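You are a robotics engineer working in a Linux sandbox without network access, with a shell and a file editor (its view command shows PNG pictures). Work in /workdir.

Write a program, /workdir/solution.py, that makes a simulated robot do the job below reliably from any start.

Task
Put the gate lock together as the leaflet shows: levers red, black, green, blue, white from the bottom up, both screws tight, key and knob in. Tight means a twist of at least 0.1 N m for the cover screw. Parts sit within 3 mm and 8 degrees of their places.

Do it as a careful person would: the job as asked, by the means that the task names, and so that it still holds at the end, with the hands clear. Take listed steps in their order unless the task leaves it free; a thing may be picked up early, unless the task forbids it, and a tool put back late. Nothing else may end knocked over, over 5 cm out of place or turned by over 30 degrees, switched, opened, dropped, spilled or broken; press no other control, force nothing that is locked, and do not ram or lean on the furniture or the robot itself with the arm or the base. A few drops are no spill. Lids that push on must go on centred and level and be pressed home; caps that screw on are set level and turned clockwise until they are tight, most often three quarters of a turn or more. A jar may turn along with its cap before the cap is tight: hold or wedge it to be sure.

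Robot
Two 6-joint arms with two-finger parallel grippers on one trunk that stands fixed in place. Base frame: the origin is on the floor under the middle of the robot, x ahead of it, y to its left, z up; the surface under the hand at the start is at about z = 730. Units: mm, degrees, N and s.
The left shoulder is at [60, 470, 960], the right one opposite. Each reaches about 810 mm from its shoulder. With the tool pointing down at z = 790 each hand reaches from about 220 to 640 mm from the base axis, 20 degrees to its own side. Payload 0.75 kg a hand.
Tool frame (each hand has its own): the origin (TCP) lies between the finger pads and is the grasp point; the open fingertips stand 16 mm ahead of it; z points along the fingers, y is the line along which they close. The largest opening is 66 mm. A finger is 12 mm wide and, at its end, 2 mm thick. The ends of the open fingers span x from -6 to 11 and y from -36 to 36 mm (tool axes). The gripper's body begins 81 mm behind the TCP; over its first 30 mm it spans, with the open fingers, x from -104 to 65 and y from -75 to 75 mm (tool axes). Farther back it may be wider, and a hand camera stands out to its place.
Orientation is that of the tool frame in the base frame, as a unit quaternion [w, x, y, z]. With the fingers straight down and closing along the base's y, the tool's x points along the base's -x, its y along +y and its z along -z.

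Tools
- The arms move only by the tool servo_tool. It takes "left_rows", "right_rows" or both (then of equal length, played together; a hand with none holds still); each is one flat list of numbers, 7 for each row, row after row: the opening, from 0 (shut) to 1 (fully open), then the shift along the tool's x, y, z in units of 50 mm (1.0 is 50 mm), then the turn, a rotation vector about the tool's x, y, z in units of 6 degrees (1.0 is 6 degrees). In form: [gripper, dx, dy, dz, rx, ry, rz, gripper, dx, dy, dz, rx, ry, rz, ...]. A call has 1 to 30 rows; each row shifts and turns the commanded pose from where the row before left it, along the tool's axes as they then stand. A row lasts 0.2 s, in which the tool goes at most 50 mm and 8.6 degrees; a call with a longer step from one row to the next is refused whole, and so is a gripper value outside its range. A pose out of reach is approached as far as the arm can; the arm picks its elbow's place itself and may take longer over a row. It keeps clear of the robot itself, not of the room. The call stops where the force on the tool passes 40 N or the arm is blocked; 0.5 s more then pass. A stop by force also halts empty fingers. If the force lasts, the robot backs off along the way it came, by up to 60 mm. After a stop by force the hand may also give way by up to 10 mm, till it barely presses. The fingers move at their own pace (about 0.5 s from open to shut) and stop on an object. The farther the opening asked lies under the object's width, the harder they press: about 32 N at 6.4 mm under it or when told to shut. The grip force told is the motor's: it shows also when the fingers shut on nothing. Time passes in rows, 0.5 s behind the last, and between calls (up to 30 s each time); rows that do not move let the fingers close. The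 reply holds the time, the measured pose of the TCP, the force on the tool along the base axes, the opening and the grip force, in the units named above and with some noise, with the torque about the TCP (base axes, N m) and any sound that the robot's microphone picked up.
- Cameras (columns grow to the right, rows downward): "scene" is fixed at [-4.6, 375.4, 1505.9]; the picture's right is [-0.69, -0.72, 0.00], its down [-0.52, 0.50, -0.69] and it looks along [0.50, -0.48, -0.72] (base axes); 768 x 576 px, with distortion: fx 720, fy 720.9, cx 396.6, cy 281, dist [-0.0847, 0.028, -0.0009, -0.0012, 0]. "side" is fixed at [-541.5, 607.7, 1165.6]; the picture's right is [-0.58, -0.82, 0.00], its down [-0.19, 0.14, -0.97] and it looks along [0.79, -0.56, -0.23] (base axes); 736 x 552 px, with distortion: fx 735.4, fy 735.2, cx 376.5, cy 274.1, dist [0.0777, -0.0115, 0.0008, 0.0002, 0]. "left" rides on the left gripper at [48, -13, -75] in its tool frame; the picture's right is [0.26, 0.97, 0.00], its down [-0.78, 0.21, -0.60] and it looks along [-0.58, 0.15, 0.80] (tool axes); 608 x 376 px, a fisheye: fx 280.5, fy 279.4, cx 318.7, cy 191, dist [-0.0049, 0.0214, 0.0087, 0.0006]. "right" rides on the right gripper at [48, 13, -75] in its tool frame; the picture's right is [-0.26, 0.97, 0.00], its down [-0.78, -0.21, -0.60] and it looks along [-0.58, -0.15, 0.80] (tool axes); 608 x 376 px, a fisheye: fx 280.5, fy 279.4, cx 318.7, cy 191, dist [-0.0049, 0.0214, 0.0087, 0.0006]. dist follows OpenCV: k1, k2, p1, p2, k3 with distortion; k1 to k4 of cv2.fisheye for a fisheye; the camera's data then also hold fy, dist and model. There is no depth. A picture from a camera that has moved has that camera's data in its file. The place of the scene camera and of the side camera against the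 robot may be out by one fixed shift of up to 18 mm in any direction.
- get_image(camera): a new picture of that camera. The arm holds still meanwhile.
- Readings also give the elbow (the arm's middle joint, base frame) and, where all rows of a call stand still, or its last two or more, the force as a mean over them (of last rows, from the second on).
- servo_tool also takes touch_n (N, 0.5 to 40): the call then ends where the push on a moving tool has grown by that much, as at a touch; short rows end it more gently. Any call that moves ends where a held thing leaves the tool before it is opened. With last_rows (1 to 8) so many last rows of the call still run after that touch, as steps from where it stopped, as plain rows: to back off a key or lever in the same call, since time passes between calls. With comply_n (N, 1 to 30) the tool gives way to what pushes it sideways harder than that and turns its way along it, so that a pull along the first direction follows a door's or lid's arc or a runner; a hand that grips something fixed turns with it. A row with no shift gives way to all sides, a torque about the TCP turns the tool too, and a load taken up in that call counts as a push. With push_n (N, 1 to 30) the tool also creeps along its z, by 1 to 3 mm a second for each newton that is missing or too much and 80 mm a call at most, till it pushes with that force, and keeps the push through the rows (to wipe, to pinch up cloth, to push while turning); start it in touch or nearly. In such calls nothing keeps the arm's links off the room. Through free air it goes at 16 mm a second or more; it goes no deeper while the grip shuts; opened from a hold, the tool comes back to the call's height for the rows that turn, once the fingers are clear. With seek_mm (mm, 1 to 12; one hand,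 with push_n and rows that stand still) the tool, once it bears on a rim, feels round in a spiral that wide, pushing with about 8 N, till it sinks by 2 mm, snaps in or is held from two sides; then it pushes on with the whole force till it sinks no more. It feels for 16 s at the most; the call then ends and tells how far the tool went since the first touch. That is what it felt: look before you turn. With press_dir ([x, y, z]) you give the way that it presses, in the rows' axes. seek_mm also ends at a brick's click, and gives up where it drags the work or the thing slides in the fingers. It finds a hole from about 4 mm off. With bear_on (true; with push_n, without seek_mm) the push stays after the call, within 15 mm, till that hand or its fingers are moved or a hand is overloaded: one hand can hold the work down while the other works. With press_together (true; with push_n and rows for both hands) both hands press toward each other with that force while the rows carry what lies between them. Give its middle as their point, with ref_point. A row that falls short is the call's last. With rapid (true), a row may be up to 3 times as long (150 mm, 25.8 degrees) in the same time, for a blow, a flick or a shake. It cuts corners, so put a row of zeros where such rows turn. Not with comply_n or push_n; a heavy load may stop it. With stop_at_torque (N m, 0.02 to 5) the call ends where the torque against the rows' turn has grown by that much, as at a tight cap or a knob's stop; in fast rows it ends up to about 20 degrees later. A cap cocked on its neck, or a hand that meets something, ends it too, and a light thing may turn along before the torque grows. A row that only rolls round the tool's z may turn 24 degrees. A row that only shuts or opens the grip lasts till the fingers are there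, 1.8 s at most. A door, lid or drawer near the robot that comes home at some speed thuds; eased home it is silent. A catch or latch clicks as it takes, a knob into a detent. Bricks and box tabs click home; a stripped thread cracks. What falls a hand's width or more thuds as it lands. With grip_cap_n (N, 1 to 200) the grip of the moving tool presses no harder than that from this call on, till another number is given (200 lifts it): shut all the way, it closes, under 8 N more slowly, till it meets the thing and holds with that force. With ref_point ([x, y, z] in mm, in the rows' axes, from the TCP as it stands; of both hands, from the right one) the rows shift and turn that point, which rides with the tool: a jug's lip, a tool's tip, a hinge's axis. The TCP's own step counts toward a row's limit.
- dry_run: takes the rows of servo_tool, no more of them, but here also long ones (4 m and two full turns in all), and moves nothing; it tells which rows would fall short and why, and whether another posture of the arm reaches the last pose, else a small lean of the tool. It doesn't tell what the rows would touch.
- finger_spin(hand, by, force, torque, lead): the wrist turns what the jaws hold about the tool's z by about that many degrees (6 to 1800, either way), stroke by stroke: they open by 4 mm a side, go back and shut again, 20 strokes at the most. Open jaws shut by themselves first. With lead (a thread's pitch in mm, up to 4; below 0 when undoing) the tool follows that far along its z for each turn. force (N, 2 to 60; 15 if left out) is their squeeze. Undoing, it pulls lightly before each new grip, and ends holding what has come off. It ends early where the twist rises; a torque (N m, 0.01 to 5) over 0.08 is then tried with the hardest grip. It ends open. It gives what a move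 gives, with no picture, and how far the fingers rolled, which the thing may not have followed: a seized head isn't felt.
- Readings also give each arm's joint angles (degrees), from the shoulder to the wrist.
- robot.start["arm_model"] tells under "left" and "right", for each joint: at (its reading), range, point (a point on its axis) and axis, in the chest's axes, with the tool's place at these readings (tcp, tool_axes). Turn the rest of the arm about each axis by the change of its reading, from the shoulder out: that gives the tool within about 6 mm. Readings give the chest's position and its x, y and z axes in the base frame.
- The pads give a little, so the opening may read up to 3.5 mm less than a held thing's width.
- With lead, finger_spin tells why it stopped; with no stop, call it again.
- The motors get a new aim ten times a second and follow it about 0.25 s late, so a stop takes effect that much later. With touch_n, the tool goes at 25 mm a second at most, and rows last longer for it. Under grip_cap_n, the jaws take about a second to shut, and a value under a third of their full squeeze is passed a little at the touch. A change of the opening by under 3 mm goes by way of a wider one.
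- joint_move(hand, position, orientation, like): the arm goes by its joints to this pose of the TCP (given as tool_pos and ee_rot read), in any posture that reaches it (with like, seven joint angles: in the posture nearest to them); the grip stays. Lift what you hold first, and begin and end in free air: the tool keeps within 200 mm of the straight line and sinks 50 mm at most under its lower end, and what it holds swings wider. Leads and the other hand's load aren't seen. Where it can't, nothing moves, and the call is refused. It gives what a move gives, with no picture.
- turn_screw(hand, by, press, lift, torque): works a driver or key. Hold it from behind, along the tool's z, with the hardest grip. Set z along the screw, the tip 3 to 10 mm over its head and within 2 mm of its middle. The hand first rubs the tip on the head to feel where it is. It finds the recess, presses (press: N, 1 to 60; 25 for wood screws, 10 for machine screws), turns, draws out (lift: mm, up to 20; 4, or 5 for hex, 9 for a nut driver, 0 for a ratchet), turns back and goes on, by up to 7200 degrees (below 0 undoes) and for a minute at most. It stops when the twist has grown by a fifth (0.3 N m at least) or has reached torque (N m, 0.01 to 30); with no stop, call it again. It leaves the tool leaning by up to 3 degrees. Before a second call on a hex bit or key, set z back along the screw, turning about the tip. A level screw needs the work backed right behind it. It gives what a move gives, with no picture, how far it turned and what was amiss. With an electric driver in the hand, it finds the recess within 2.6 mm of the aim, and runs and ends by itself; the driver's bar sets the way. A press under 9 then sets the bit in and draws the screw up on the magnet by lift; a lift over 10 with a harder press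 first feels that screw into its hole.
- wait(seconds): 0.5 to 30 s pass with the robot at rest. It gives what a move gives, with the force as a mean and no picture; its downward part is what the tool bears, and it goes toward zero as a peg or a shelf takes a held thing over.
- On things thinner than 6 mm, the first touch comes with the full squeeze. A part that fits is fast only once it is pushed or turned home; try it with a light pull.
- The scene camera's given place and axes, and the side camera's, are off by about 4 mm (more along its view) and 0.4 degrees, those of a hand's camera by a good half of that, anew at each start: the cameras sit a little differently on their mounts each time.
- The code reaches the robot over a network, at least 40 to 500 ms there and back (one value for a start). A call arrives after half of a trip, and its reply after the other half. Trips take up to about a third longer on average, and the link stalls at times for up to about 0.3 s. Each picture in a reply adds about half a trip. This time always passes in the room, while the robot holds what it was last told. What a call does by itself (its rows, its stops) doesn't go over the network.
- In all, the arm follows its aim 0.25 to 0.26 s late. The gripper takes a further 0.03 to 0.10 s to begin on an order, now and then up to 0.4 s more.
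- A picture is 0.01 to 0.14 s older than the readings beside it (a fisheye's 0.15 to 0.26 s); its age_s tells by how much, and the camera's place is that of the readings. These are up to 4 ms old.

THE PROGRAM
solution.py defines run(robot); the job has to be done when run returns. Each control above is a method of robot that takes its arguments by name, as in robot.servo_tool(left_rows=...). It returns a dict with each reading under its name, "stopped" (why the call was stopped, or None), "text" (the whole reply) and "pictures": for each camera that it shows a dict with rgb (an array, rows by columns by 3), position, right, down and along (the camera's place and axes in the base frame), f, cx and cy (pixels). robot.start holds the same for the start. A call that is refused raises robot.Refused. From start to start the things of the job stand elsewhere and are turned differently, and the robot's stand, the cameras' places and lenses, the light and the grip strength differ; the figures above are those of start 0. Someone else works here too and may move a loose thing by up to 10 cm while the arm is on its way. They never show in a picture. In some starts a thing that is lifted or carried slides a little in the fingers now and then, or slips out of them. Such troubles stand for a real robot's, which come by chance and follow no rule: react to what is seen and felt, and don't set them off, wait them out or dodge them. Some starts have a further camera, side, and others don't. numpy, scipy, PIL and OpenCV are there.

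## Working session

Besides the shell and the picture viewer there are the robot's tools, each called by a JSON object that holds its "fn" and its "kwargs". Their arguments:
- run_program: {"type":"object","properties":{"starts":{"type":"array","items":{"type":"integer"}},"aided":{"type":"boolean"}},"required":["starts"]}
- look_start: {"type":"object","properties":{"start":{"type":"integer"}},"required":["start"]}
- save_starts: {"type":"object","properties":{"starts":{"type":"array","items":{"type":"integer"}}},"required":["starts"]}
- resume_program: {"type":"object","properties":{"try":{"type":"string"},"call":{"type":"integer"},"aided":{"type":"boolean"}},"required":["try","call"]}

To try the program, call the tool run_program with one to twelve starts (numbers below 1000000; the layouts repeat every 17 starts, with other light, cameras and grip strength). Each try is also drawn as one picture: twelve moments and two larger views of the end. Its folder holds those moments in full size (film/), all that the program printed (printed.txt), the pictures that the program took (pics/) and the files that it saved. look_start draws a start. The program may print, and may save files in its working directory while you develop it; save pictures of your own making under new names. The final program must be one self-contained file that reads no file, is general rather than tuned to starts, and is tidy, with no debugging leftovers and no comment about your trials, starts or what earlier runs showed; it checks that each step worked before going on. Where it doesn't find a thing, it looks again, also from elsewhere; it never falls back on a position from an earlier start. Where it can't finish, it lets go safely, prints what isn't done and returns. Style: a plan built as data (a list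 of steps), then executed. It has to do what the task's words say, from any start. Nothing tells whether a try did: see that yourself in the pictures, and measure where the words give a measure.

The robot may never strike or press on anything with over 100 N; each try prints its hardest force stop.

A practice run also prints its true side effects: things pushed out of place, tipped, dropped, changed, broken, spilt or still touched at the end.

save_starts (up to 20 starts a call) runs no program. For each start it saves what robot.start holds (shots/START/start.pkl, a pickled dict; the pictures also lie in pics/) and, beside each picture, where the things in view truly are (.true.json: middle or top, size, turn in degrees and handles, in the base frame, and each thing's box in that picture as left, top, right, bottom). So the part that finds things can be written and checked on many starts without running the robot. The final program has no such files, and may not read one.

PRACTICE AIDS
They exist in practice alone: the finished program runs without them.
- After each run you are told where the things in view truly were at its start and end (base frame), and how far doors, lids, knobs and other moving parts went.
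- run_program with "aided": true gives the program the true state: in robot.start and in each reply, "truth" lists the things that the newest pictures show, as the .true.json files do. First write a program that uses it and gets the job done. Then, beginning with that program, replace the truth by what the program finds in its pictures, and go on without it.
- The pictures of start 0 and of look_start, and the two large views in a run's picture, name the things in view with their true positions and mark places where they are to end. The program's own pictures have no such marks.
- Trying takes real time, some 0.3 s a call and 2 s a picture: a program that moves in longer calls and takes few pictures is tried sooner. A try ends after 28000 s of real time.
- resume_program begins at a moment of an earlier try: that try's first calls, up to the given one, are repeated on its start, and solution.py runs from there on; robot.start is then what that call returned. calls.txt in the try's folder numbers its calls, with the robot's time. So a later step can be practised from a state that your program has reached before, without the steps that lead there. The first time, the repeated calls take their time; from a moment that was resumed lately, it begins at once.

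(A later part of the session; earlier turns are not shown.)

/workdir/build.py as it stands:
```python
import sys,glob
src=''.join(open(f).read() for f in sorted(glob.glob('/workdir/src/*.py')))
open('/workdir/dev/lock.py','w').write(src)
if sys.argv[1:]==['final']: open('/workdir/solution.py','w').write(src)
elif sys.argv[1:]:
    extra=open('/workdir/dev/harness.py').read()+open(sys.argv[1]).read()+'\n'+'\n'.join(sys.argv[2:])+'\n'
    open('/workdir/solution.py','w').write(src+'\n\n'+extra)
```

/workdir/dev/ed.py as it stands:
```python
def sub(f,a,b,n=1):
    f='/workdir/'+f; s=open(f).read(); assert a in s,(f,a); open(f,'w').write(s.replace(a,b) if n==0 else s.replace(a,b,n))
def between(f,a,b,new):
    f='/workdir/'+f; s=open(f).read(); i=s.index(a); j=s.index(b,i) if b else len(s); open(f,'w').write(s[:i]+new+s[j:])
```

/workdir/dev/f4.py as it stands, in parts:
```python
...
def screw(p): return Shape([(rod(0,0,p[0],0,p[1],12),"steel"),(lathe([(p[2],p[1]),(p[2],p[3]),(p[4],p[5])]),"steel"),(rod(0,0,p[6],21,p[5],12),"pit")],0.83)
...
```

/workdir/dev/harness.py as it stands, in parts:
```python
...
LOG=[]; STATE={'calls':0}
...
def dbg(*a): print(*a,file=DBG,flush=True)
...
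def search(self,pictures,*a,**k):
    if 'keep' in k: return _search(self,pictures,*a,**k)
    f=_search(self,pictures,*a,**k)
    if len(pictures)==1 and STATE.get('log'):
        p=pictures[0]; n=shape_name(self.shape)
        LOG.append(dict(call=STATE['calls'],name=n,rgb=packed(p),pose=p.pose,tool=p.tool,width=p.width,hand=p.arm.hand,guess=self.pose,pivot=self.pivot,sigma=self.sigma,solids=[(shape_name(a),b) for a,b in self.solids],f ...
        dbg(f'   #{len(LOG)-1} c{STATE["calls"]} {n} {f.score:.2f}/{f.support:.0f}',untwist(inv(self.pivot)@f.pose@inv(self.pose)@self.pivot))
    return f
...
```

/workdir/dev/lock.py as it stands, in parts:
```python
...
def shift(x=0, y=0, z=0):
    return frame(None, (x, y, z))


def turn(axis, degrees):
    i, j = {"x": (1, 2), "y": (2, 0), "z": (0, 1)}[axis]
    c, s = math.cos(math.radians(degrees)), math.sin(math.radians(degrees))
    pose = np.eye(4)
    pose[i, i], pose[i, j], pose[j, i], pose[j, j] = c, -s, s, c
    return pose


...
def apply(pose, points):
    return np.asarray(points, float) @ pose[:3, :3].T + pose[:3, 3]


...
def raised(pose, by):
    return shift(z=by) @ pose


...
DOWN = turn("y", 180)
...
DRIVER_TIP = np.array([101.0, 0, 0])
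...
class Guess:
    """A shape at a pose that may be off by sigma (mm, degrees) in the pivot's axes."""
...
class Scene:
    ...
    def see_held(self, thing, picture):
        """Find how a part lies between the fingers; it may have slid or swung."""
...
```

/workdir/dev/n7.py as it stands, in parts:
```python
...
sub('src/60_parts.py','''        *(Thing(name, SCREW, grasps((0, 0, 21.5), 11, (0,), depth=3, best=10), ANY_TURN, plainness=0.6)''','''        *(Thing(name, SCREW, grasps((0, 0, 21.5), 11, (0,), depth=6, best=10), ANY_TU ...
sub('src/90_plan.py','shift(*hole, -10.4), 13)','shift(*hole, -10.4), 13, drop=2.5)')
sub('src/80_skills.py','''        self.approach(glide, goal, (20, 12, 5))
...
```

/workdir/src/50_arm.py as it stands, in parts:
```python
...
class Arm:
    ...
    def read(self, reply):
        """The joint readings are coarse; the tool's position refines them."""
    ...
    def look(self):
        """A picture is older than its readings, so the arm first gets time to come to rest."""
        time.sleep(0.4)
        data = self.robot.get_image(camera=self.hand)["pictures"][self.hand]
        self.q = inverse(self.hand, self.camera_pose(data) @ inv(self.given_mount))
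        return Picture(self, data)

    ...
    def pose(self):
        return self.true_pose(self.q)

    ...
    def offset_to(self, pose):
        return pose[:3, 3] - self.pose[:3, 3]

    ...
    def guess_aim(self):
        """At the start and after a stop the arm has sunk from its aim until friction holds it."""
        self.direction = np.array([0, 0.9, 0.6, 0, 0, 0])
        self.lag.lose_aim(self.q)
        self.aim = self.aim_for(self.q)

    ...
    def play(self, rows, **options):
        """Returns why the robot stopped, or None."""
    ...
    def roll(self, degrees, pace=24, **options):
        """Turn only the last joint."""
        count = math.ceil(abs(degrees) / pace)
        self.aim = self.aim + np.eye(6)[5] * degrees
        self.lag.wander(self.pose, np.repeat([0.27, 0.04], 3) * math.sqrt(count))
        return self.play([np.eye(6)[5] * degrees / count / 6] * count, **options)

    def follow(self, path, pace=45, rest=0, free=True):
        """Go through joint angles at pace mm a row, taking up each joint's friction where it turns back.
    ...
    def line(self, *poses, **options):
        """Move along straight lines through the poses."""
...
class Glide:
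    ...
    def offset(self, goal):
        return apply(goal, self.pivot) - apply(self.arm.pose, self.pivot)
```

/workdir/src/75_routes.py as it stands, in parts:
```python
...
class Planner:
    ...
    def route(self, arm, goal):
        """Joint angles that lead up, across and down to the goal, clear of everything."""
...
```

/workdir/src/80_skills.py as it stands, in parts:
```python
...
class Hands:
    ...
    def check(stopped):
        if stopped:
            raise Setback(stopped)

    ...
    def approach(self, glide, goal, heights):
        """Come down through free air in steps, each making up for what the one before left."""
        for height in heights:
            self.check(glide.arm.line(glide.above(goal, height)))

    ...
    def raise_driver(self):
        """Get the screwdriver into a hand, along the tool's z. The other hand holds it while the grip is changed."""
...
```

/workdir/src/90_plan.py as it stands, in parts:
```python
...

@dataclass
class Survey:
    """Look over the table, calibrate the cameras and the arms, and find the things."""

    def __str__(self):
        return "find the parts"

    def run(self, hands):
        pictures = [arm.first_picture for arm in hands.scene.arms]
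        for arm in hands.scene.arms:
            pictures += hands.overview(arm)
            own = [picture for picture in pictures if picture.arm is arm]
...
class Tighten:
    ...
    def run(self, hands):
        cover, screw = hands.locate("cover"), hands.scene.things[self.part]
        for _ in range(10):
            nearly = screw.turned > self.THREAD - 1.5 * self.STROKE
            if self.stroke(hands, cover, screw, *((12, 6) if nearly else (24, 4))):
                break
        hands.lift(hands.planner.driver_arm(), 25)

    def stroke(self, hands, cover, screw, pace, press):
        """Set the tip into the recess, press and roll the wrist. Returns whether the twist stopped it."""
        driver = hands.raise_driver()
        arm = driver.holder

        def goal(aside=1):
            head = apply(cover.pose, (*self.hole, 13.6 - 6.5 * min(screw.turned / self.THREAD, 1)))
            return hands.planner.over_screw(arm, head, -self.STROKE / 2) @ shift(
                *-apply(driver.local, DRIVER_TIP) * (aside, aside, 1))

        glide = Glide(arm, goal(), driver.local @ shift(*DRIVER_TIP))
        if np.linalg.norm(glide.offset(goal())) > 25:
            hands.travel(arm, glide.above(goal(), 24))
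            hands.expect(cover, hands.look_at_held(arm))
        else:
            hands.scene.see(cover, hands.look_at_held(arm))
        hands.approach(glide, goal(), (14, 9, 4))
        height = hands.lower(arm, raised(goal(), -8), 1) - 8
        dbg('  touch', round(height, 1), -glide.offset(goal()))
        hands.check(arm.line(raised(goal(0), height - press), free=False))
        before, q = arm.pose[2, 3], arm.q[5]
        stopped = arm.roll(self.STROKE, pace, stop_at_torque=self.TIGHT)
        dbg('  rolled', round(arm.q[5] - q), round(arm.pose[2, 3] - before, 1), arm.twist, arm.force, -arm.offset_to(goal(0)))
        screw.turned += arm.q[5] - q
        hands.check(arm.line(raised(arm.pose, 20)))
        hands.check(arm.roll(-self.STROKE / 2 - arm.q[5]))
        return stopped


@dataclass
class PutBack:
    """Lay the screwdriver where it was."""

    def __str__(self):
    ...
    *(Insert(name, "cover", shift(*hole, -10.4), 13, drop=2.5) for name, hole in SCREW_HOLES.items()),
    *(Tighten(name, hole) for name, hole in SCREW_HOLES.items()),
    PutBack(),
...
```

```bash
cd /workdir; grep -v "#" runs/054_start69/dbg.txt | cut -c1-250 | head -190
```

```text
STEP 14 tighten the first screw call 132 t 228.4 wall 1
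  approach 20 [-0.21  1.74  1.67] [ 0.38  0.3  -0.09]
  approach 5 [0.44 0.6  0.33] [-0.02  0.26 -0.01]
  lower [-1.47  1.29  0.92] [-2.5 -4.7  1.4]
  reach [-1.47  1.29  0.92]
  grip right 0 -> 32.5 29.0
  MOVED cross screwdriver [250.0, -108.0, 745.0] [250.0, -107.0, 789.0] -95.0 -95.0
  tip right [[-141.99    0.82   85.42]
 [   5.37    0.17    6.86]]
  MOVED cross screwdriver [250.0, -107.0, 789.0] [437.0, 15.0, 909.0] -95.0 13.0
  meet [48.44 28.9  76.66 24.92 53.5  37.75] [-25.49  38.44  82.38 -73.71  74.62  -9.6 ] [ -11.06    2.46   -0.    -20.53 -116.4   116.4 ]
  near 35 [  0.23   0.24 -36.16   0.02  -0.08  -0.51]
  near 8 [-0.68 -0.61 -7.74  0.05  0.07 -0.1 ]
  near 0 [-0.46 -0.74 -0.55  0.1  -0.1  -0.06]
  grip left 0 -> 22.0 28.3
  grip right 52.5 -> 52.9 0.1
  tip left [[-105.1     0.25  -34.97]
 [  51.95    0.81   21.81]]
  MOVED cross screwdriver [438.0, 14.0, 911.0] [383.0, 7.0, 935.0] 12.0 117.0
  meet [ -46.4    26.21   88.1   -47.58   39.98 -135.52] [21.26 38.27 72.01 68.89 90.24 -1.2 ] [-68.   0.   0.   0.  90.   0.]
  near 35 [ -1.22   1.95 -35.41  -0.07  -0.14  -0.08]
  near 8 [ 0.18  1.09 -6.63  0.22 -0.18 -0.02]
  near 0 [ 0.01 -0.49 -1.09 -0.04  0.11 -0.01]
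  grip right 0 -> 32.0 29.3
  grip left 42.0 -> 42.4 0.1
  tip right [[ -1.58   2.06 170.91]
 [  0.5    0.03   3.93]]
  MOVED cross screwdriver [382.0, 8.0, 934.0] [386.0, -15.0, 898.0] 117.0 -69.0
  approach 4 [ 1.2  -0.22 -0.54] [ 0.02  0.17 -0.17]
  lower [ 0.88 -0.35 11.33] [-4.  -6.2  2.5]
  touch 3.3 [1.23 0.42 3.32]
  roll 300  0.01 149 32.0 [1.  1.4 0.4] before [([315.0, -151.0, 761.0], -121.0), ([395.0, -13.0, 761.0], -56.0)]
  rolled 300 5.3 0.009538577732888572 [1.  1.4 0.4] [0.41 0.56 8.71]
  MOVED cross screwdriver [386.0, -15.0, 898.0] [395.0, -15.0, 896.0] -69.0 -155.0
  tip right [[ -3.61   1.33 170.89]
 [  0.29   0.01   3.94]]
  approach 4 [-1.01  0.9  -0.66] [-0.11  0.13 -0.03]
  lower [-0.22  0.64 10.93] [-4.7 -5.1  0.9]
  touch 2.9 [-0.37  1.52  2.92]
  roll 300  -0.021 149 32.0 [ 3.3  4.9 -0.2] before [([315.0, -151.0, 761.0], -121.0), ([395.0, -13.0, 761.0], -65.0)]
  rolled 300 3.8 -0.02095249538415379 [ 3.3  4.9 -0.2] [ 0.21 -0.37  4.64]
  MOVED cross screwdriver [395.0, -15.0, 896.0] [393.0, -17.0, 888.0] -155.0 -143.0
  tip right [[ -0.98   0.45 170.43]
 [  0.7    0.32   3.43]]
  approach 4 [ 0.38 -0.    1.03] [ 0.08  0.07 -0.09]
  lower [-0.79 -0.99 13.1 ] [-2.4 -4.3  2.2]
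  touch 5.1 [ 0.61 -0.45  5.1 ]
  roll 300  -0.003 149 31.6 [1.4 2.4 6.1] before [([315.0, -151.0, 761.0], -121.0), ([395.0, -13.0, 761.0], -76.0)]
  rolled 300 -3.5 -0.003133079352263375 [1.4 2.4 6.1] [-0.24  0.21  1.58]
  tip right [[ -1.14  -0.28 170.73]
 [  0.26   0.14   3.73]]
  approach 4 [-1.05 -0.04 -0.09] [-0.08  0.02 -0.07]
  lower [-0.37  0.29 11.58] [-4.4 -4.3  1. ]
  touch 3.6 [0.97 0.78 3.58]
  roll 300  -0.019 149 31.5 [-2.9 -2.8 -2.1] before [([315.0, -151.0, 761.0], -121.0), ([395.0, -13.0, 761.0], -179.0)]
  rolled 300 2.5 -0.018754686608272383 [-2.9 -2.8 -2.1] [ 1.25 -0.44  6.18]
  MOVED cross screwdriver [392.0, -16.0, 891.0] [394.0, -17.0, 884.0] -165.0 -152.0
  tip right [[ -2.29  -0.37 170.09]
 [  0.75   0.38   3.12]]
  approach 4 [-1.34  0.15  0.93] [-0.24 -0.07 -0.14]
  lower [ 0.41 -0.47 12.61] [-3.5 -3.4  2.1]
  touch 4.6 [0.71 0.55 4.6 ]
  roll 300  -0.01 149 31.7 [ 2.5  3.9 -0.8] before [([315.0, -151.0, 761.0], -121.0), ([395.0, -13.0, 761.0], -179.0)]
  rolled 300 3.2 -0.010436332951210379 [ 2.5  3.9 -0.8] [ 0.74 -0.49  7.91]
  MOVED cross screwdriver [394.0, -17.0, 884.0] [393.0, -17.0, 893.0] -152.0 -164.0
  tip right [[ -0.72   0.85 170.56]
 [  0.11  -0.03   3.56]]
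  MOVED cross screwdriver [393.0, -17.0, 893.0] [384.0, -14.0, 891.0] -164.0 -58.0
  approach 4 [-1.37  0.69  0.85] [0.15 0.18 0.06]
  lower [ 0.34  0.33 13.02] [-3.6 -4.5  5.2]
  touch 5.0 [1.75 1.36 5.02]
  roll 300  -0.02 149 31.4 [-0.1 -0.1 -2.1] before [([316.0, -151.0, 761.0], -121.0), ([395.0, -13.0, 760.0], 65.0)]
  rolled 300 -0.3 -0.019724921751976213 [-0.1 -0.1 -2.1] [ 1.52 -1.95  4.6 ]
  MOVED cross screwdriver [384.0, -14.0, 891.0] [398.0, -18.0, 886.0] -58.0 -142.0
  tip right [[  0.18   2.09 169.5 ]
 [  0.07  -0.23   2.52]]
  approach 4 [ 1.48 -3.59  1.01] [-0.24 -0.12 -0.18]
  lower [ 3.63 -3.45 11.75] [-1.7 -3.1  2.2]
  touch 3.8 [ 4.16 -4.02  3.76]
  roll 300  -0.021 149 31.3 [2.4 4.6 0.1] before [([316.0, -151.0, 761.0], -121.0), ([395.0, -13.0, 760.0], 48.0)]
  rolled 300 3.9 -0.020533075115010197 [2.4 4.6 0.1] [-0.46  0.39  3.05]
  MOVED cross screwdriver [398.0, -18.0, 886.0] [395.0, -13.0, 890.0] -142.0 -21.0
  tip right [[  7.13   3.36 169.84]
 [ -0.28  -0.35   3.05]]
  MOVED cross screwdriver [395.0, -13.0, 890.0] [383.0, 49.0, 890.0] -21.0 89.0
  meet [44.98 25.56 88.63 49.56 41.76 44.3 ] [-25.38  39.94  81.33 -67.18  83.06 -85.2 ] [ -11.06    2.46   -0.    -20.53 -116.4   116.4 ]
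  near 35 [ -3.83   0.29 -32.7    0.08  -0.27  -0.37]
  near 8 [ 0.49  0.74 -9.43  0.1  -0.06  0.18]
  near 0 [ 1.33  1.18 -0.9  -0.2  -0.04  0.22]
  grip left 0 -> 21.4 29.2
  grip right 51.3 -> 51.1 0.2
  tip left [[-105.71    2.1   -37.93]
 [  49.95   -0.01   22.52]]
  MOVED cross screwdriver [383.0, 48.0, 892.0] [384.0, 8.0, 935.0] 90.0 118.0
  meet [ -46.45   26.28   87.82  -46.85   39.97 -136.32] [21.35 40.3  71.23 70.59 90.93 -1.8 ] [-68.   0.   0.   0.  90.   0.]
  near 35 [ -0.52   1.85 -35.45  -0.15  -0.09  -0.03]
  near 8 [ 1.27  1.19 -7.25  0.15 -0.14  0.04]
  near 0 [ 0.12 -1.08 -0.72 -0.09  0.06  0.15]
  grip right 0 -> 31.2 28.8
  grip left 41.4 -> 41.1 0.0
  tip right [[ -2.4    2.21 170.1 ]
 [  0.4   -0.24   3.14]]
  MOVED cross screwdriver [382.0, 8.0, 935.0] [387.0, -15.0, 890.0] 118.0 -66.0
  approach 4 [-1.07  1.98  4.7 ] [ 0.23  0.51 -0.3 ]
  lower [-1.08  1.72 16.69] [-3.1 -4.1  3.5]
  touch 8.7 [-0.19  2.58  8.67]
  roll 300  0.039 149 31.2 [1.9 2.8 0.2] before [([316.0, -151.0, 761.0], -121.0), ([395.0, -13.0, 760.0], 48.0)]
  rolled 300 1.2 0.03861121096043022 [1.9 2.8 0.2] [ 1.09 -1.35  9.87]
  MOVED cross screwdriver [387.0, -15.0, 890.0] [396.0, -17.0, 891.0] -66.0 -155.0
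  tip right [[ -4.83   0.5  169.18]
 [  1.17   0.36   2.29]]
  MOVED cross screwdriver [396.0, -17.0, 891.0] [391.0, -15.0, 890.0] -155.0 -78.0
  approach 4 [-0.06  2.3   5.36] [ 0.19  0.4  -0.03]
  lower [-1.58  0.73 17.61] [-4.1 -5.2  5.2]
  touch 9.6 [0.15 2.34 9.56]
  roll 300  -0.001 149 31.2 [ 2.6  2.6 -0.2] before [([316.0, -151.0, 761.0], -121.0), ([395.0, -13.0, 760.0], 11.0)]
  rolled 300 0.5 -0.00097064371544918 [ 2.6  2.6 -0.2] [ 0.28 -0.81  9.96]
  MOVED cross screwdriver [391.0, -15.0, 890.0] [396.0, -17.0, 882.0] -78.0 -144.0
  tip right [[  1.44   2.42 169.54]
 [  0.28  -0.3    2.56]]
  approach 4 [0.16 0.72 4.64] [-0.09  0.35  0.19]
  lower [ 0.75 -0.13 16.63] [-3.4 -6.2  4.8]
  touch 8.6 [1.11 1.1  8.63]
  roll 300  0.018 148 31.2 [4.1 4.  4.6] before [([316.0, -151.0, 761.0], -121.0), ([395.0, -13.0, 760.0], -7.0)]
  rolled 300 2.2 0.017569457867117094 [4.1 4.  4.6] [ 1.58 -1.78  9.33]
  TRUE 14 first screw [array([  65.9,  -42.5,   31. , -121. ]), array([-67.8,  43.6,  30. ,  -7. ])]
  lower [-0.03  1.99  6.27] [-1.2 -0.6  9.8]
  lower [ 1.31 -0.34 -0.22] [-2.5 -5.   1.3]
  grip right 42 -> 42.2 0.0
  MOVED cross screwdriver [396.0, -17.0, 882.0] [253.0, -108.0, 745.0] -144.0 -94.0
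```

```bash
cd /workdir; grep -n "def stance" -A16 dev/src_bak2/75_routes.py; grep -l "  roll " runs/*/dbg.txt; for r in $(grep -l "  roll " runs/04*/dbg.txt | head -4); do echo $r; grep -E "STEP 1[45]|  roll |lower" $r | sed -n '/STEP 14/,$p' | cut -c1-200 | head -50; done
```

```text
132:    def stance(self, head):
133-        """The hand that can stand most upright over a screw's head, and its lean."""
134-        for lean in range(2, 33):
135-            for arm in sorted(self.scene.arms, key=lambda arm: reach(arm.hand, head)):
136-                pose = shift(*head) @ turn("z", bearing(arm.hand, head)) @ turn("y", -lean) @ DOWN @ shift(z=-16)
137-                if arm.joints(pose)[2] > 34:
138-                    return arm, lean
139-        raise Setback("the screw is out of reach")
140-
141-    def route(self, arm, goal):
142-        """Joint angles that lead up, across and down to the goal, clear of everything."""
143-        points = hand_points(arm.width)[::3]
144-        if arm.held is not None:
145-            points = np.r_[points, apply(arm.held.local, arm.held.shape.points[::12])]
146-        solids, ends = self.scene.obstacles(arm.held), (arm.pose, goal)
147-        lows = [apply(pose, points)[:, 2].min() for pose in ends]
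148-        for height in range(50, 200, 15):
runs/045_start34/dbg.txt
runs/045_start41/dbg.txt
runs/046_start55/dbg.txt
runs/046_start56/dbg.txt
runs/046_start60/dbg.txt
runs/054_start69/dbg.txt
runs/045_start34/dbg.txt
STEP 14 put the second screw in call 670 t 1079.5
  lower [-0.58  0.29  0.82] [-2.9 -2.8  1.1]
  lower [ 0.09 -0.01  0.46] [-2.6 -2.1 13.6]
  lower [ 0.09 -0.01  0.46] [-2.6 -2.1 13.6]
STEP 15 tighten the second screw call 695 t 1117.1
  lower [1.44 0.29 0.68] [0.6 0.3 1.4]
  lower [ 0.06 -0.6  -0.21] [-2.8 -1.6  0.9]
  lower [ 0.45 -0.18 -0.06] [0.3 0.6 2.1]
  lower [ 0.29 -0.58 -0.69] [0.5 0.2 0.9]
  lower [-0.01  0.22  0.19] [0.  1.  0.8]
  lower [-0.35  0.38 -0.38] [-2.  -1.7  3. ]
  lower [ 1.07 -0.05  0.48] [0.9 1.  0.8]
  lower [-0.42  0.   -0.15] [-0.2  0.9  0.6]
  roll 10 -0.018 -0.1 9.5
  roll 6 0.032 -0.1 9.4
  roll 12 0.032 0.2 9.4
  roll 18 -0.022 0.3 9.4
  roll 18 0.022 0.3 9.4
  roll 18 0.138 1.4 9.4
  lower [ 0.57 -0.12  0.43] [0.7 0.3 0. ]
  roll 10 0.061 0.4 9.3
  roll 6 0.02 0.3 9.2
  roll 12 0.012 0.7 9.2
  roll 18 0.098 0.9 9.3
  roll 18 0.039 0.6 9.3
  roll 18 0.139 1.3 9.2
  lower [ 0.64 -0.23 -0.11] [-0.4  0.5  0.7]
  roll 10 0.0 0.0 0.3
  lower [ 0.22 -0.05 -0.5 ] [-0.3  0.6  1. ]
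  roll 10 0.022 0.3 9.3
  roll 6 0.021 -0.2 9.2
  roll 12 -0.019 0.1 9.2
  roll 18 0.02 0.3 9.2
  roll 18 0.041 0.2 8.6
  roll 18 0.02 0.4 8.2
  lower [ 0.76 -1.02  0.47] [ 0.9 -0.1  1.8]
  roll 0.539040197150431 -0.021 0.7 21.3
  lower [ 0.37  0.33 -0.04] [-0.4  0.3  1.8]
  roll 0.23909024554002656 -0.022 0.4 21.1
  lower [ 0.45 -0.02 -0.76] [-0.2 -0.3  1.1]
  roll 0.13935371510614303 0.03 -0.0 20.9
  lower [ 0.79 -0.44  0.15] [-0.2  0.2  1.5]
  roll 0.43911212382625564 0.008 0.4 20.9
  lower [ 0.55  0.42 -0.51] [ 0.5 -0.1  0.6]
  lower [-0.29  0.5   0.26] [1.  0.7 0.4]
  roll 0.6387749929973943 -0.011 0.7 20.9
  lower [1.43 0.05 0.85] [-0.1 -1.1  0.5]
  roll 0.6388110264142064 0.008 0.7 20.8
  lower [1.18 0.32 0.16] [0.2 0.  0.8]
  lower [-0.07  0.75  0.78] [1.1 0.1 1.5]
runs/045_start41/dbg.txt
STEP 14 put the second screw in call 555 t 841.5
  lower [-0.23  0.85 -0.75] [-2.   0.8  0.8]
  lower [ 2.54 -0.38 11.89] [-1.8  5.7  4.9]
  lower [ 1.68 -1.94 11.95] [ 1.9 -3.6 -1.2]
  lower [ 2.17 -1.96 11.75] [ 1.2 -3.6  3.9]
  lower [ 1.57 -1.13 11.77] [-0.5  1.5  4.7]
  lower [ 1.21 -2.54 11.4 ] [ 1.5 -2.2  8.3]
  lower [ 0.05 -1.61 11.57] [-1.4  2.7  2.9]
  lower [-0.1  -2.56 11.58] [-0.5  2.   3.9]
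  lower [-0.37 -1.58 11.49] [-2.4  3.4  4.6]
  lower [ 0.88 -1.51 12.19] [-0.4  2.9  4.2]
  lower [ 0.19 -2.16 12.07] [ 0.2 -0.9  4.1]
  lower [ 0.14 -2.91 12.28] [ 1.1 -2.7  2.2]
  lower [-0.82 -2.24 12.28] [ 0.1 -0.3  3.9]
  lower [ 1.51 -1.2  12.55] [-2.4  2.6  5.1]
  lower [-0.08 -1.42 12.26] [-0.4  1.5  4.7]
  lower [ 0.24 -1.63 12.44] [-0.1  1.5  3.6]
  lower [ 0.51 -1.21 12.46] [-0.8  2.3  3.9]
  lower [ 0.88 -1.9  11.81] [-1.1  1.   3.8]
  lower [ 0.58 -1.88 11.81] [-2.7  5.5  5.9]
  lower [ 0.97 -2.01 11.81] [ 0.3 -0.4  5.3]
  lower [ 0.9  -2.16 11.83] [-1.4  2.   3.1]
  lower [ 1.57 -3.05 12.26] [-0.8  2.   2.4]
  lower [ 0.12 -0.99 12.29] [-2.4  4.6  4.5]
  lower [ 0.51 -1.05 12.3 ] [-1.7  0.2  2. ]
  lower [-0.44 -1.4  12.29] [-0.4  2.3  4.4]
  lower [ 0.23 -1.52 12.27] [-3.2  3.6  3.6]
  lower [ 0.85 -2.25 12.35] [ 1.9 -4.9 -0.8]
  lower [-0.13 -1.72 12.18] [-0.5  1.5  3.7]
  lower [ 0.37 -2.67 12.06] [ 1.7 -0.9  5.3]
  lower [ 1.03 -1.2  12.01] [-0.1  0.5  2.8]
  lower [ 0.51 -1.84 11.99] [-0.5 -0.4  2.3]
  lower [ 0.78 -2.33 11.9 ] [ 0.1 -0.8  4.8]
  lower [ 0.41 -1.88 11.92] [-1.1  2.5  1.1]
  lower [ 0.02 -1.76 11.19] [-1.   1.5  4.4]
  lower [ 0.84 -2.87 11.27] [ 3.  -5.3 -0.2]
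  lower [ 1.41 -2.48 10.66] [ 3.1 -4.7 -0.2]
  lower [ 1.54 -3.03  8.83] [ 2.7 -4.7 -2. ]
  lower [ 1.37 -3.21  4.31] [ 1.9 -4.5  0. ]
  lower [ 0.39  0.05 -1.49] [ 2.9 -5.9 -1. ]
  lower [ 0.39  0.05 -1.49] [ 2.9 -5.9 -1. ]
STEP 15 tighten the second screw call 705 t 1079.3
  lower [2.03 2.12 2.69] [ 0.8  0.2 13.1]
  roll 0.21539654382667095 0.006 -0.4 21.0
  lower [3.5  1.6  3.47] [ 1.1  1.  10. ]
  roll 0.6485131182714667 0.012 0.8 20.8
  lower [2.52 1.43 3.2 ] [1.8 0.9 7.5]
  roll 0.48215350954026803 0.04 0.8 20.8
  lower [0.02 0.99 2.52] [-3.4 -1.1 14.3]
  roll 0.9180580074351781 0.04 0.7 21.0
runs/046_start55/dbg.txt
STEP 14 put the second screw in call 432 t 595.7
  lower [-0.16 -0.46  0.42] [-1.6  1.8  0.4]
  lower [ 0.19 -0.52 -0.47] [-5.1  8.8  4. ]
  lower [ 0.19 -0.52 -0.47] [-5.1  8.8  4. ]
STEP 15 tighten the second screw call 454 t 623.2
  lower [-0.4   0.6  -0.68] [-1.7 -1.9  0.3]
  roll 315 None  -0.005 157 9.8 [-3.5 -3.6  2.2] [([451.0, 24.0, 755.0], -45.0), ([377.0, -117.0, 761.0], -173.0)]
  lower [ 0.91 -1.04  0.55] [-2.  -1.7  1.4]
  roll 315 None  0.015 157 9.7 [-1.3 -2.1  1.7] [([452.0, 24.0, 755.0], -45.0), ([377.0, -116.0, 760.0], -125.0)]
  lower [-0.36 -0.44  0.24] [-1.7 -3.1  1.3]
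  roll 315 None  0.003 157 9.8 [-2.4 -0.8  1.2] [([452.0, 24.0, 755.0], -45.0), ([377.0, -116.0, 759.0], -81.0)]
  lower [0.27 0.8  0.98] [-3.2 -4.1  3.7]
  roll 315 None  0.013 157 9.7 [-0.3  0.   1.6] [([452.0, 25.0, 755.0], -45.0), ([377.0, -116.0, 758.0], -34.0)]
  lower [0.6  0.39 1.52] [-0.2 -1.  11. ]
  roll 315 None  -0.02 157 9.9 [-0.6 -0.8  5.3] [([452.0, 25.0, 755.0], -45.0), ([377.0, -116.0, 758.0], 15.0)]
  lower [ 1.42 -0.02  2.33] [-3.5 -4.   5.1]
  roll 315 None  -0.018 157 9.8 [0.7 0.2 4.4] [([452.0, 25.0, 755.0], -45.0), ([377.0, -116.0, 757.0], 66.0)]
  lower [1.18 1.45 2.89] [-4.3 -5.1  7.2]
  roll 315 None stopped in row 4 (right hand): the held thing left the tool; 0.037 -117 0.0 [-0.7 -0.1  0.3] [([453.0, 26.0, 755.0], -45.0), ([378.0, -114.0, 756.0], 117.0)]
  lower [-0.37  0.49  3.02] [-2.3 -1.2 13.1]
  roll 315 None  0.068 157 9.7 [1.8 1.  4.9] [([453.0, 26.0, 755.0], -46.0), ([378.0, -114.0, 756.0], 103.0)]
  lower [1.27 1.02 4.97] [-2.1 -1.  15. ]
  roll 60 0.12 stopped in row 3 (right hand): the torque grew by the amount -0.061 -17 9.6 [0.  0.2 0.2] [([453.0, 26.0, 755.0], -45.0), ([378.0, -114.0, 755.0], 179.0)]
  lower [ 1.59 -0.46  5.27] [-4.3 -5.1 11.2]
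  roll 60 0.12  0.118 29 9.5 [ 0.4 -3.1  7.9] [([453.0, 26.0, 755.0], -46.0), ([378.0, -114.0, 755.0], 178.0)]
  lower [ 1.75 -0.02  5.05] [-2.2 -4.  17.3]
  roll 60 0.12 stopped in row 3 (right hand): the torque grew by the amount -0.072 -19 9.3 [-0.3  0.   0.4] [([453.0, 27.0, 755.0], -46.0), ([378.0, -114.0, 755.0], 178.0)]
  lower [1.59 0.24 5.12] [-4.9 -6.1 11.9]
  roll 60 0.12  0.096 30 9.5 [ 0.7 -4.8  5.5] [([453.0, 27.0, 755.0], -46.0), ([378.0, -113.0, 755.0], 178.0)]
  lower [0.86 0.65 4.92] [-3.3 -4.2 10. ]
  roll 60 0.12 stopped in row 5 (right hand): the torque grew by the amount -0.042 -10 9.6 [-0.1  0.1  1.6] [([454.0, 27.0, 755.0], -46.0), ([378.0, -113.0, 755.0], 177.0)]
  lower [ 0.85  1.68 -0.74] [ 0.3 -0.4  0. ]
  lower [-0.38 -0.05  0.62] [-0.7  3.4  0.7]
  lower [-0.38 -0.05  0.62] [-0.7  3.4  0.7]
  lower [-0.47  0.85 -0.82] [1.3 0.1 0.6]
  lower [ 1.15  0.78 18.93] [-0.6 -1.3  7.7]
  lower [ 0.63 -0.04 18.52] [-0.6 -0.5  4. ]
  lower [ 1.04  0.1  18.43] [-1.1 -1.3  4.8]
  lower [ 1.32  0.36 18.34] [-1.1  0.1  4.6]
  lower [ 1.55  0.46 18.64] [-0.3 -0.9  4.6]
  lower [ 2.64 -0.12 20.26] [-2.8 -5.1  1.9]
  lower [ 1.11  0.06 18.23] [-4.2 -6.5  3.1]
  lower [ 0.9  -0.58 17.91] [-2.6 -6.1  4.1]
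  lower [ 1.02 -0.17 17.79] [-3.7 -4.4  4.9]
  lower [1.11 0.04 2.62] [-2.  -1.6  4.1]
  lower [1.61 0.04 2.72] [-1.5 -3.1  5.8]
  lower [ 1.44 -0.11  3.7 ] [-1.  -1.1  5. ]
  lower [ 1.55 -0.52  3.62] [-1.7 -3.7  3.7]
  lower [ 1.62 -0.12  3.42] [-1.1 -1.   6.2]
  lower [ 1.64 -0.14  3.62] [-3.  -6.3  3.7]
runs/046_start56/dbg.txt
STEP 14 put the second screw in call 568 t 875.1
  lower [-0.37 -0.69  0.71] [-2.8 -4.1  0.5]
  lower [-0.52  1.    0.59] [-3.  -4.5  0.5]
STEP 15 tighten the second screw call 598 t 921.3
  lower [-0.09  0.24 -0.8 ] [1.2 2.4 0. ]
  lower [-0.16  0.08 -0.66] [ 1.9  1.7 -1. ]
  lower [ 0.05 -0.4  -0.35] [-0.7 -0.7 11.3]
  lower [ 0.71 -0.17  0.2 ] [-2.1 -1.   7.7]
  lower [ 0.64 -0.81  0.63] [ 1.2 -1.2  4.5]
  lower [-0.8   0.3   0.77] [ 2.   2.8 -0.8]
  lower [0.71 0.66 1.  ] [0.1 0.9 6.5]
  lower [1.29 0.42 1.53] [ 0.  -0.4 12. ]
  lower [0.19 0.36 1.92] [-2.7 -2.2 15.7]
  lower [1.23 0.15 2.17] [-2.  -2.1 16.4]
  lower [0.86 0.43 2.42] [-1.7 -1.6 14.3]
  lower [-0.16  0.67  2.94] [-4.6 -3.6 10.8]
  lower [0.66 0.48 3.01] [-4.2 -3.1 11.5]
  lower [0.31 0.44 3.3 ] [-2.1 -1.4 16. ]
  lower [0.5  0.52 4.93] [-3.5 -3.  18.3]
  lower [0.83 0.48 4.82] [-2.4 -2.8 18.5]
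  lower [0.89 0.23 4.82] [-3.4 -2.9 18.5]
  roll 60 0.12  -0.029 28 0.1 [ 0.6  0.6 -0.2] [([449.0, -49.0, 755.0], -173.0)]
  lower [ 0.37 -0.31  4.74] [-3.5 -4.7 20.1]
  lower [0.17 0.14 4.87] [-2.3 -3.7 17.7]
  lower [ 0.88 -0.48  4.86] [-3.2 -3.8 18.4]
  lower [ 0.8  -0.07  4.65] [-3.5 -4.2 19.2]
  lower [-0.   -0.65  5.01] [-4.2 -5.1 20.3]
  lower [ 1.15 -0.42  4.78] [-2.7 -3.1 12.2]
  roll 60 0.12  -0.021 28 0.0 [ 0.2 -0.2  0.7] [([452.0, -43.0, 755.0], -171.0)]
  lower [ 0.13 -0.61  5.02] [-5.2 -5.6 20.4]
  lower [-0.21  0.67  4.25] [-4.3 -3.3 19.3]
  lower [-0.33 -0.18  4.7 ] [-7.6 -5.5 19.1]
  lower [0.52 0.54 4.69] [-1.5 -1.1 12.5]
  lower [0.2  0.86 4.55] [-2.9 -3.  16.5]
  lower [1.38 0.11 4.55] [-4.2 -4.6 20.4]
  lower [-0.21 -0.34  4.37] [-3.7 -2.4 13.9]
  lower [ 0.14 -0.75  4.73] [-3.4 -4.5 18.9]
  roll 60 0.12  0.001 28 0.1 [-0.5  0.2  0.4] [([456.0, -36.0, 755.0], -167.0)]
  lower [1.09 1.46 4.51] [-3.7 -3.3 18.4]
  lower [0.13 1.12 4.97] [-7.4 -6.5 13.8]
  lower [0.04 0.56 4.7 ] [-2.  -1.5 15.4]
  lower [ 0.36 -1.08  4.61] [-5.2 -7.6 14.1]
  lower [1.34 0.21 4.73] [-4.3 -3.4 17.8]
  lower [ 0.76 -0.26  4.42] [-3.6 -3.5 15. ]
  lower [ 0.89 -0.24  4.71] [-4.8 -4.7  7.2]
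  lower [1.22 0.51 4.83] [-2.9 -2.6 17.9]
  lower [ 0.75 -0.07  4.68] [-6.2 -5.8 11.5]
  lower [0.25 0.28 4.39] [-4.5 -4.1 19.4]
  lower [0.79 0.13 4.55] [-3.  -3.8 18.7]
  lower [ 0.38 -1.61  4.78] [-4.2 -4.3 10.8]
```

```bash
cd /workdir/dev; cat > e1.py <<'EOF'
from ed import *
between('src/90_plan.py','        hands.approach(glide, goal(), (14, 9, 4))','        return stopped','''        hands.approach(glide, goal(), (14, 9, 4))
        if np.linalg.norm(glide.offset(goal())[:2]) > 1:
            hands.approach(glide, goal(), (14, 9, 4))
        hands.check(arm.line(goal(), free=False))
        dbg('  touch', -glide.offset(goal()))
        hands.check(arm.play([np.zeros(6)] * 4, push_n=press))
        dbg('  pushed', -glide.offset(goal()), arm.force)
        peep(hands, arm)
        q = arm.q[5]
        stopped = arm.roll(self.STROKE, pace, push_n=press, stop_at_torque=self.TIGHT)
        dbg('  rolled', round(arm.q[5] - q), arm.twist, arm.force, -arm.offset_to(goal(0)))
        peep(hands, arm)
        screw.turned += arm.q[5] - q
        arm.guess_aim()
        hands.check(arm.line(raised(arm.pose, 20)))
        hands.check(arm.roll(-self.STROKE / 2 - arm.q[5]))
''')
sub('src/90_plan.py','((12, 6) if nearly else (24, 4))','((12, 8) if nearly else (24, 5))')
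sub('src/90_plan.py','''@dataclass
class Tighten:''','''@dataclass
class TakeUp:
    def __str__(self):
        return "take up the screwdriver"

    def run(self, hands):
        hands.raise_driver()


@dataclass
class Tighten:''')
sub('src/90_plan.py','''    *(Tighten(name''','''    TakeUp(),
    *(Tighten(name''')
EOF
python3 e1.py; cat > x16.py <<'EOF'
exec(open('/workdir/dev/x0.py').read()) if 0 else None
def peep(hands,arm):
    left=hands.arms['left']
    if not STATE.get('placed'):
        STATE['placed']=1; head=apply(arm.held.pose,DRIVER_TIP)
        left.opening=66
        left.follow(hands.planner.route(left,shift(*head)@turn('z',-100)@turn('y',-55)@DOWN@shift(30,0,-60)),rest=1)
        hands.park=lambda a:None
    for a in (arm,left):
        p=a.look()
        if a is arm: hands.scene.see_held(arm.held,p)
        else:
            d=arm.held; Guess(d.shape,d.pose,d.pose@shift(*DRIVER_TIP),(2,2,2,.3,1,1)).search([p])
    dbg('  peep',len(LOG)-1,[(x['centre'],x['yaw']) for x in ROBOT.last if x['name'] in('cover screw',) and x['centre'][2]>745],apply(arm.held.local,DRIVER_TIP))
EOF
cat x0.py >> x16.py; cd ..; sed -i 's/for _ in range(10):\n            nearly/XX/' src/90_plan.py; python3 build.py dev/x16.py "STEPS=[14,15]" "LIMIT=9" "ATTEMPTS=1" "RESUME='/workdir/runs/047_start69/ck14.pkl'"
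```

```text
(no output)
```

{"fn": "resume_program", "kwargs": {"try": "047_start69", "call": 132, "aided": true}}

```text
start 69: the program ran to its end; ended at 437 s after 117 calls; force stops 0; side effects: none; picture: runs/055_start69/film.png
truly, at the start (base frame, mm): lock case middle [408.0, -64.0, 748.0], turned -86.0 degrees; dead bolt middle [362.0, -250.0, 742.0], turned 89.0 degrees; brass ward ring middle [570.0, 152.0, 734.0], turned 164.0 degrees; red-marked lock lever middle [447.0, 190.0, 746.0], turned -90.0 degrees; black-marked lock lever middle [293.0, 190.0, 746.0], turned -90.0 degrees; green-marked lock lever middle [500.0, 190.0, 746.0], turned -90.0 degrees; blue-marked lock lever middle [344.0, 190.0, 746.0], turned -90.0 degrees; white-marked lock lever middle [394.0, 190.0, 746.0], turned -90.0 degrees; bevelled latch middle [276.0, -320.0, 742.0], turned 64.0 degrees; brass follower middle [427.0, 281.0, 743.0], turned 91.0 degrees; lock cover plate middle [517.0, -306.0, 751.0], turned -88.0 degrees; gate key middle [527.0, -33.0, 779.0], turned -92.0 degrees; brass door knob middle [556.0, -79.0, 767.0], turned 178.0 degrees; cover screw middle [269.0, 35.0, 742.0], turned -116.0 degrees; cover screw middle [254.0, 125.0, 742.0], turned -74.0 degrees; lever rest middle [395.0, 190.0, 737.0], turned -90.0 degrees
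truly, at the end (base frame, mm): lock case middle [356.0, -83.0, 748.0], turned -88.0 degrees; dead bolt middle [362.0, -250.0, 742.0], turned 89.0 degrees; brass ward ring middle [570.0, 152.0, 734.0], turned 164.0 degrees; red-marked lock lever middle [447.0, 190.0, 746.0], turned -90.0 degrees; black-marked lock lever middle [293.0, 190.0, 746.0], turned -90.0 degrees; green-marked lock lever middle [500.0, 190.0, 746.0], turned -90.0 degrees; blue-marked lock lever middle [344.0, 190.0, 746.0], turned -90.0 degrees; white-marked lock lever middle [394.0, 190.0, 746.0], turned -90.0 degrees; bevelled latch middle [276.0, -320.0, 742.0], turned 64.0 degrees; lock cover plate middle [357.0, -83.0, 767.0], turned -88.0 degrees; gate key middle [527.0, -33.0, 779.0], turned -92.0 degrees; brass door knob middle [556.0, -79.0, 767.0], turned 178.0 degrees; cover screw middle [316.0, -151.0, 761.0], turned -122.0 degrees; cover screw middle [396.0, -13.0, 761.0], turned -166.0 degrees; cross screwdriver middle [253.0, -108.0, 738.0], turned -94.0 degrees; lever rest middle [395.0, 190.0, 737.0], turned -90.0 degrees
end 237 412.7
cpu 13 MB 133
```

```bash
cd /workdir; grep -v "#\|MOVED\|^ \[" runs/055_start69/dbg.txt | cut -c1-200 | head -190
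```

```text
STEP 14 take up the screwdriver call 132 t 228.4 wall 1
  approach 20 [-0.41  1.33  1.59] [ 0.27  0.3  -0.17]
  approach 5 [-0.31  0.46  0.25] [ 0.09 -0.17  0.22]
  lower [-2.01  1.49  0.03] [ 1.4  5.2 -2.2]
  reach [-2.01  1.49  0.03]
  grip right 0 -> 32.5 28.4
  tip right [[-142.31    1.34   84.29]
  meet [48.25 29.27 76.04 24.9  53.97 37.71] [-25.41  38.38  81.81 -73.7   75.02 -10.3 ] [ -11.06    2.46   -0.    -20.53 -116.4   116.4 ]
  near 35 [ -2.87   0.12 -34.68   0.11  -0.34  -0.13]
  near 8 [-0.49  0.58 -8.28 -0.17  0.14 -0.05]
  near 0 [-0.99  0.09 -0.78 -0.07 -0.16 -0.01]
  grip left 0 -> 22.4 28.8
  grip right 52.5 -> 52.7 0.2
  tip left [[-104.15    1.97  -35.09]
  meet [ -46.55   26.33   87.94  -47.11   40.01 -106.  ] [ 25.43   9.85 114.27  82.27  56.33 -27.4 ] [-68.   0.   0.   0.  90.   0.]
  near 35 [ -2.32   0.19 -33.4    0.11  -0.15   0.03]
  near 8 [ 0.36 -0.67 -8.63  0.08  0.1   0.11]
  near 0 [-0.46 -0.29  0.04 -0.08  0.23  0.1 ]
  grip right 0 -> 32.5 28.7
  grip left 42.4 -> 42.6 0.0
  tip right [[  1.65   1.05 167.7 ]
  TRUE 14  
STEP 15 tighten the first screw call 169 t 290.2 wall 80
  tip right [[ -0.36   0.4  168.69]
  approach 4 [-0.62  0.9   0.52] [-0.04  0.23 -0.03]
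  approach 4 [1.22 0.38 0.2 ] [0.2  0.04 0.02]
  touch [0.85 0.6  3.37]
  pushed [5.82 2.5  3.1 ] [0.2 0.1 7.1]
  peep 32 [([315.0, -151.0, 761.0], -121.0), ([395.0, -13.0, 761.0], -57.0)] [ -5.53  -0.23 168.82]
  roll 300  0.028 149 31.6 [-0.9 -2.2 -0.8] before [([315.0, -151.0, 761.0], -121.0), ([395.0, -13.0, 761.0], -57.0)]
  rolled 300 0.02837793929269053 [-0.9 -2.2 -0.8] [ 4.17 -1.19 -6.52]
  peep 35 [([315.0, -151.0, 761.0], -121.0), ([395.0, -13.0, 761.0], -165.0)] [ -9.1   -3.47 168.32]
  tip right [[ -9.48  -4.72 168.03]
  meet [  46.11   25.51   89.06   48.54   40.93 -135.1 ] [-24.92  36.2   88.47 -68.87  80.45 -84.2 ] [ -11.06   -2.46    0.     20.53 -116.4  -116.4 ]
  near 35 [  2.42  -0.72 -33.3   -0.15   0.08   0.1 ]
  near 8 [ 0.73 -0.79 -7.48  0.04 -0.06  0.18]
  near 0 [ 0.4  -1.32 -1.35  0.25  0.15 -0.1 ]
  grip left 0 -> 21.6 28.9
  grip right 50.9 -> 51.2 0.1
  tip left [[-104.61   -1.26  -36.44]
  meet [ -46.58   26.47   87.99  -46.81   40.2  -136.34] [20.87 37.89 74.24 70.27 89.25 -2.6 ] [-68.     0.     0.   127.28   0.   127.28]
  near 35 [ -0.46  -0.78 -34.19  -0.07  -0.25   0.13]
  near 8 [ 0.98  1.39 -6.35  0.14 -0.2   0.27]
  near 0 [ 0.21  0.57 -0.55  0.14  0.1  -0.12]
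  grip right 0 -> 31.0 29.0
  grip left 41.6 -> 41.5 0.0
  tip right [[ -2.37  -1.09 169.56]
  approach 4 [3.35 0.1  1.79] [ 0.28  0.44 -0.36]
  approach 4 [2.64 0.46 3.59] [0.2  0.46 0.32]
  touch [-0.17  1.87  4.66]
  pushed [0.15 2.05 3.27] [ 0.1 -4.2  7.1]
  peep 64 [([315.0, -151.0, 761.0], -121.0), ([395.0, -13.0, 761.0], -165.0)] [ -1.36   0.12 168.69]
  !! servo_tool 232 stopped in row 3 (right hand): the torque grew by the amount asked; the commanded pose is now the measured one ["right joints allow a turn about the tool's z of: [300.0, -40.0]", '
  roll 300 stopped in row 3 (right hand): the torque grew by the amount 0.008 -133 31.1 [ 0.1  0.4 -0.3] before [([315.0, -151.0, 761.0], -121.0), ([395.0, -13.0, 761.0], -165.0)]
  rolled 19 0.008081085088975043 [ 0.1  0.4 -0.3] [-3.86  4.46  3.46]
  peep 67 [([315.0, -151.0, 761.0], -121.0), ([395.0, -13.0, 761.0], -165.0)] [  2.53   2.73 169.58]
  TRUE 15 first screw [array([  65.8,  -43.5,   31. , -121. ]), array([ -67.8,   43.6,   31. , -165. ])]
  lower [-0.01  1.66  6.06] [-1.7 -0.5 13.4]
  lower [ 0.48 -0.99  0.2 ] [-0.2 -0.8  3.1]
  grip right 42 -> 42.0 0.1
```

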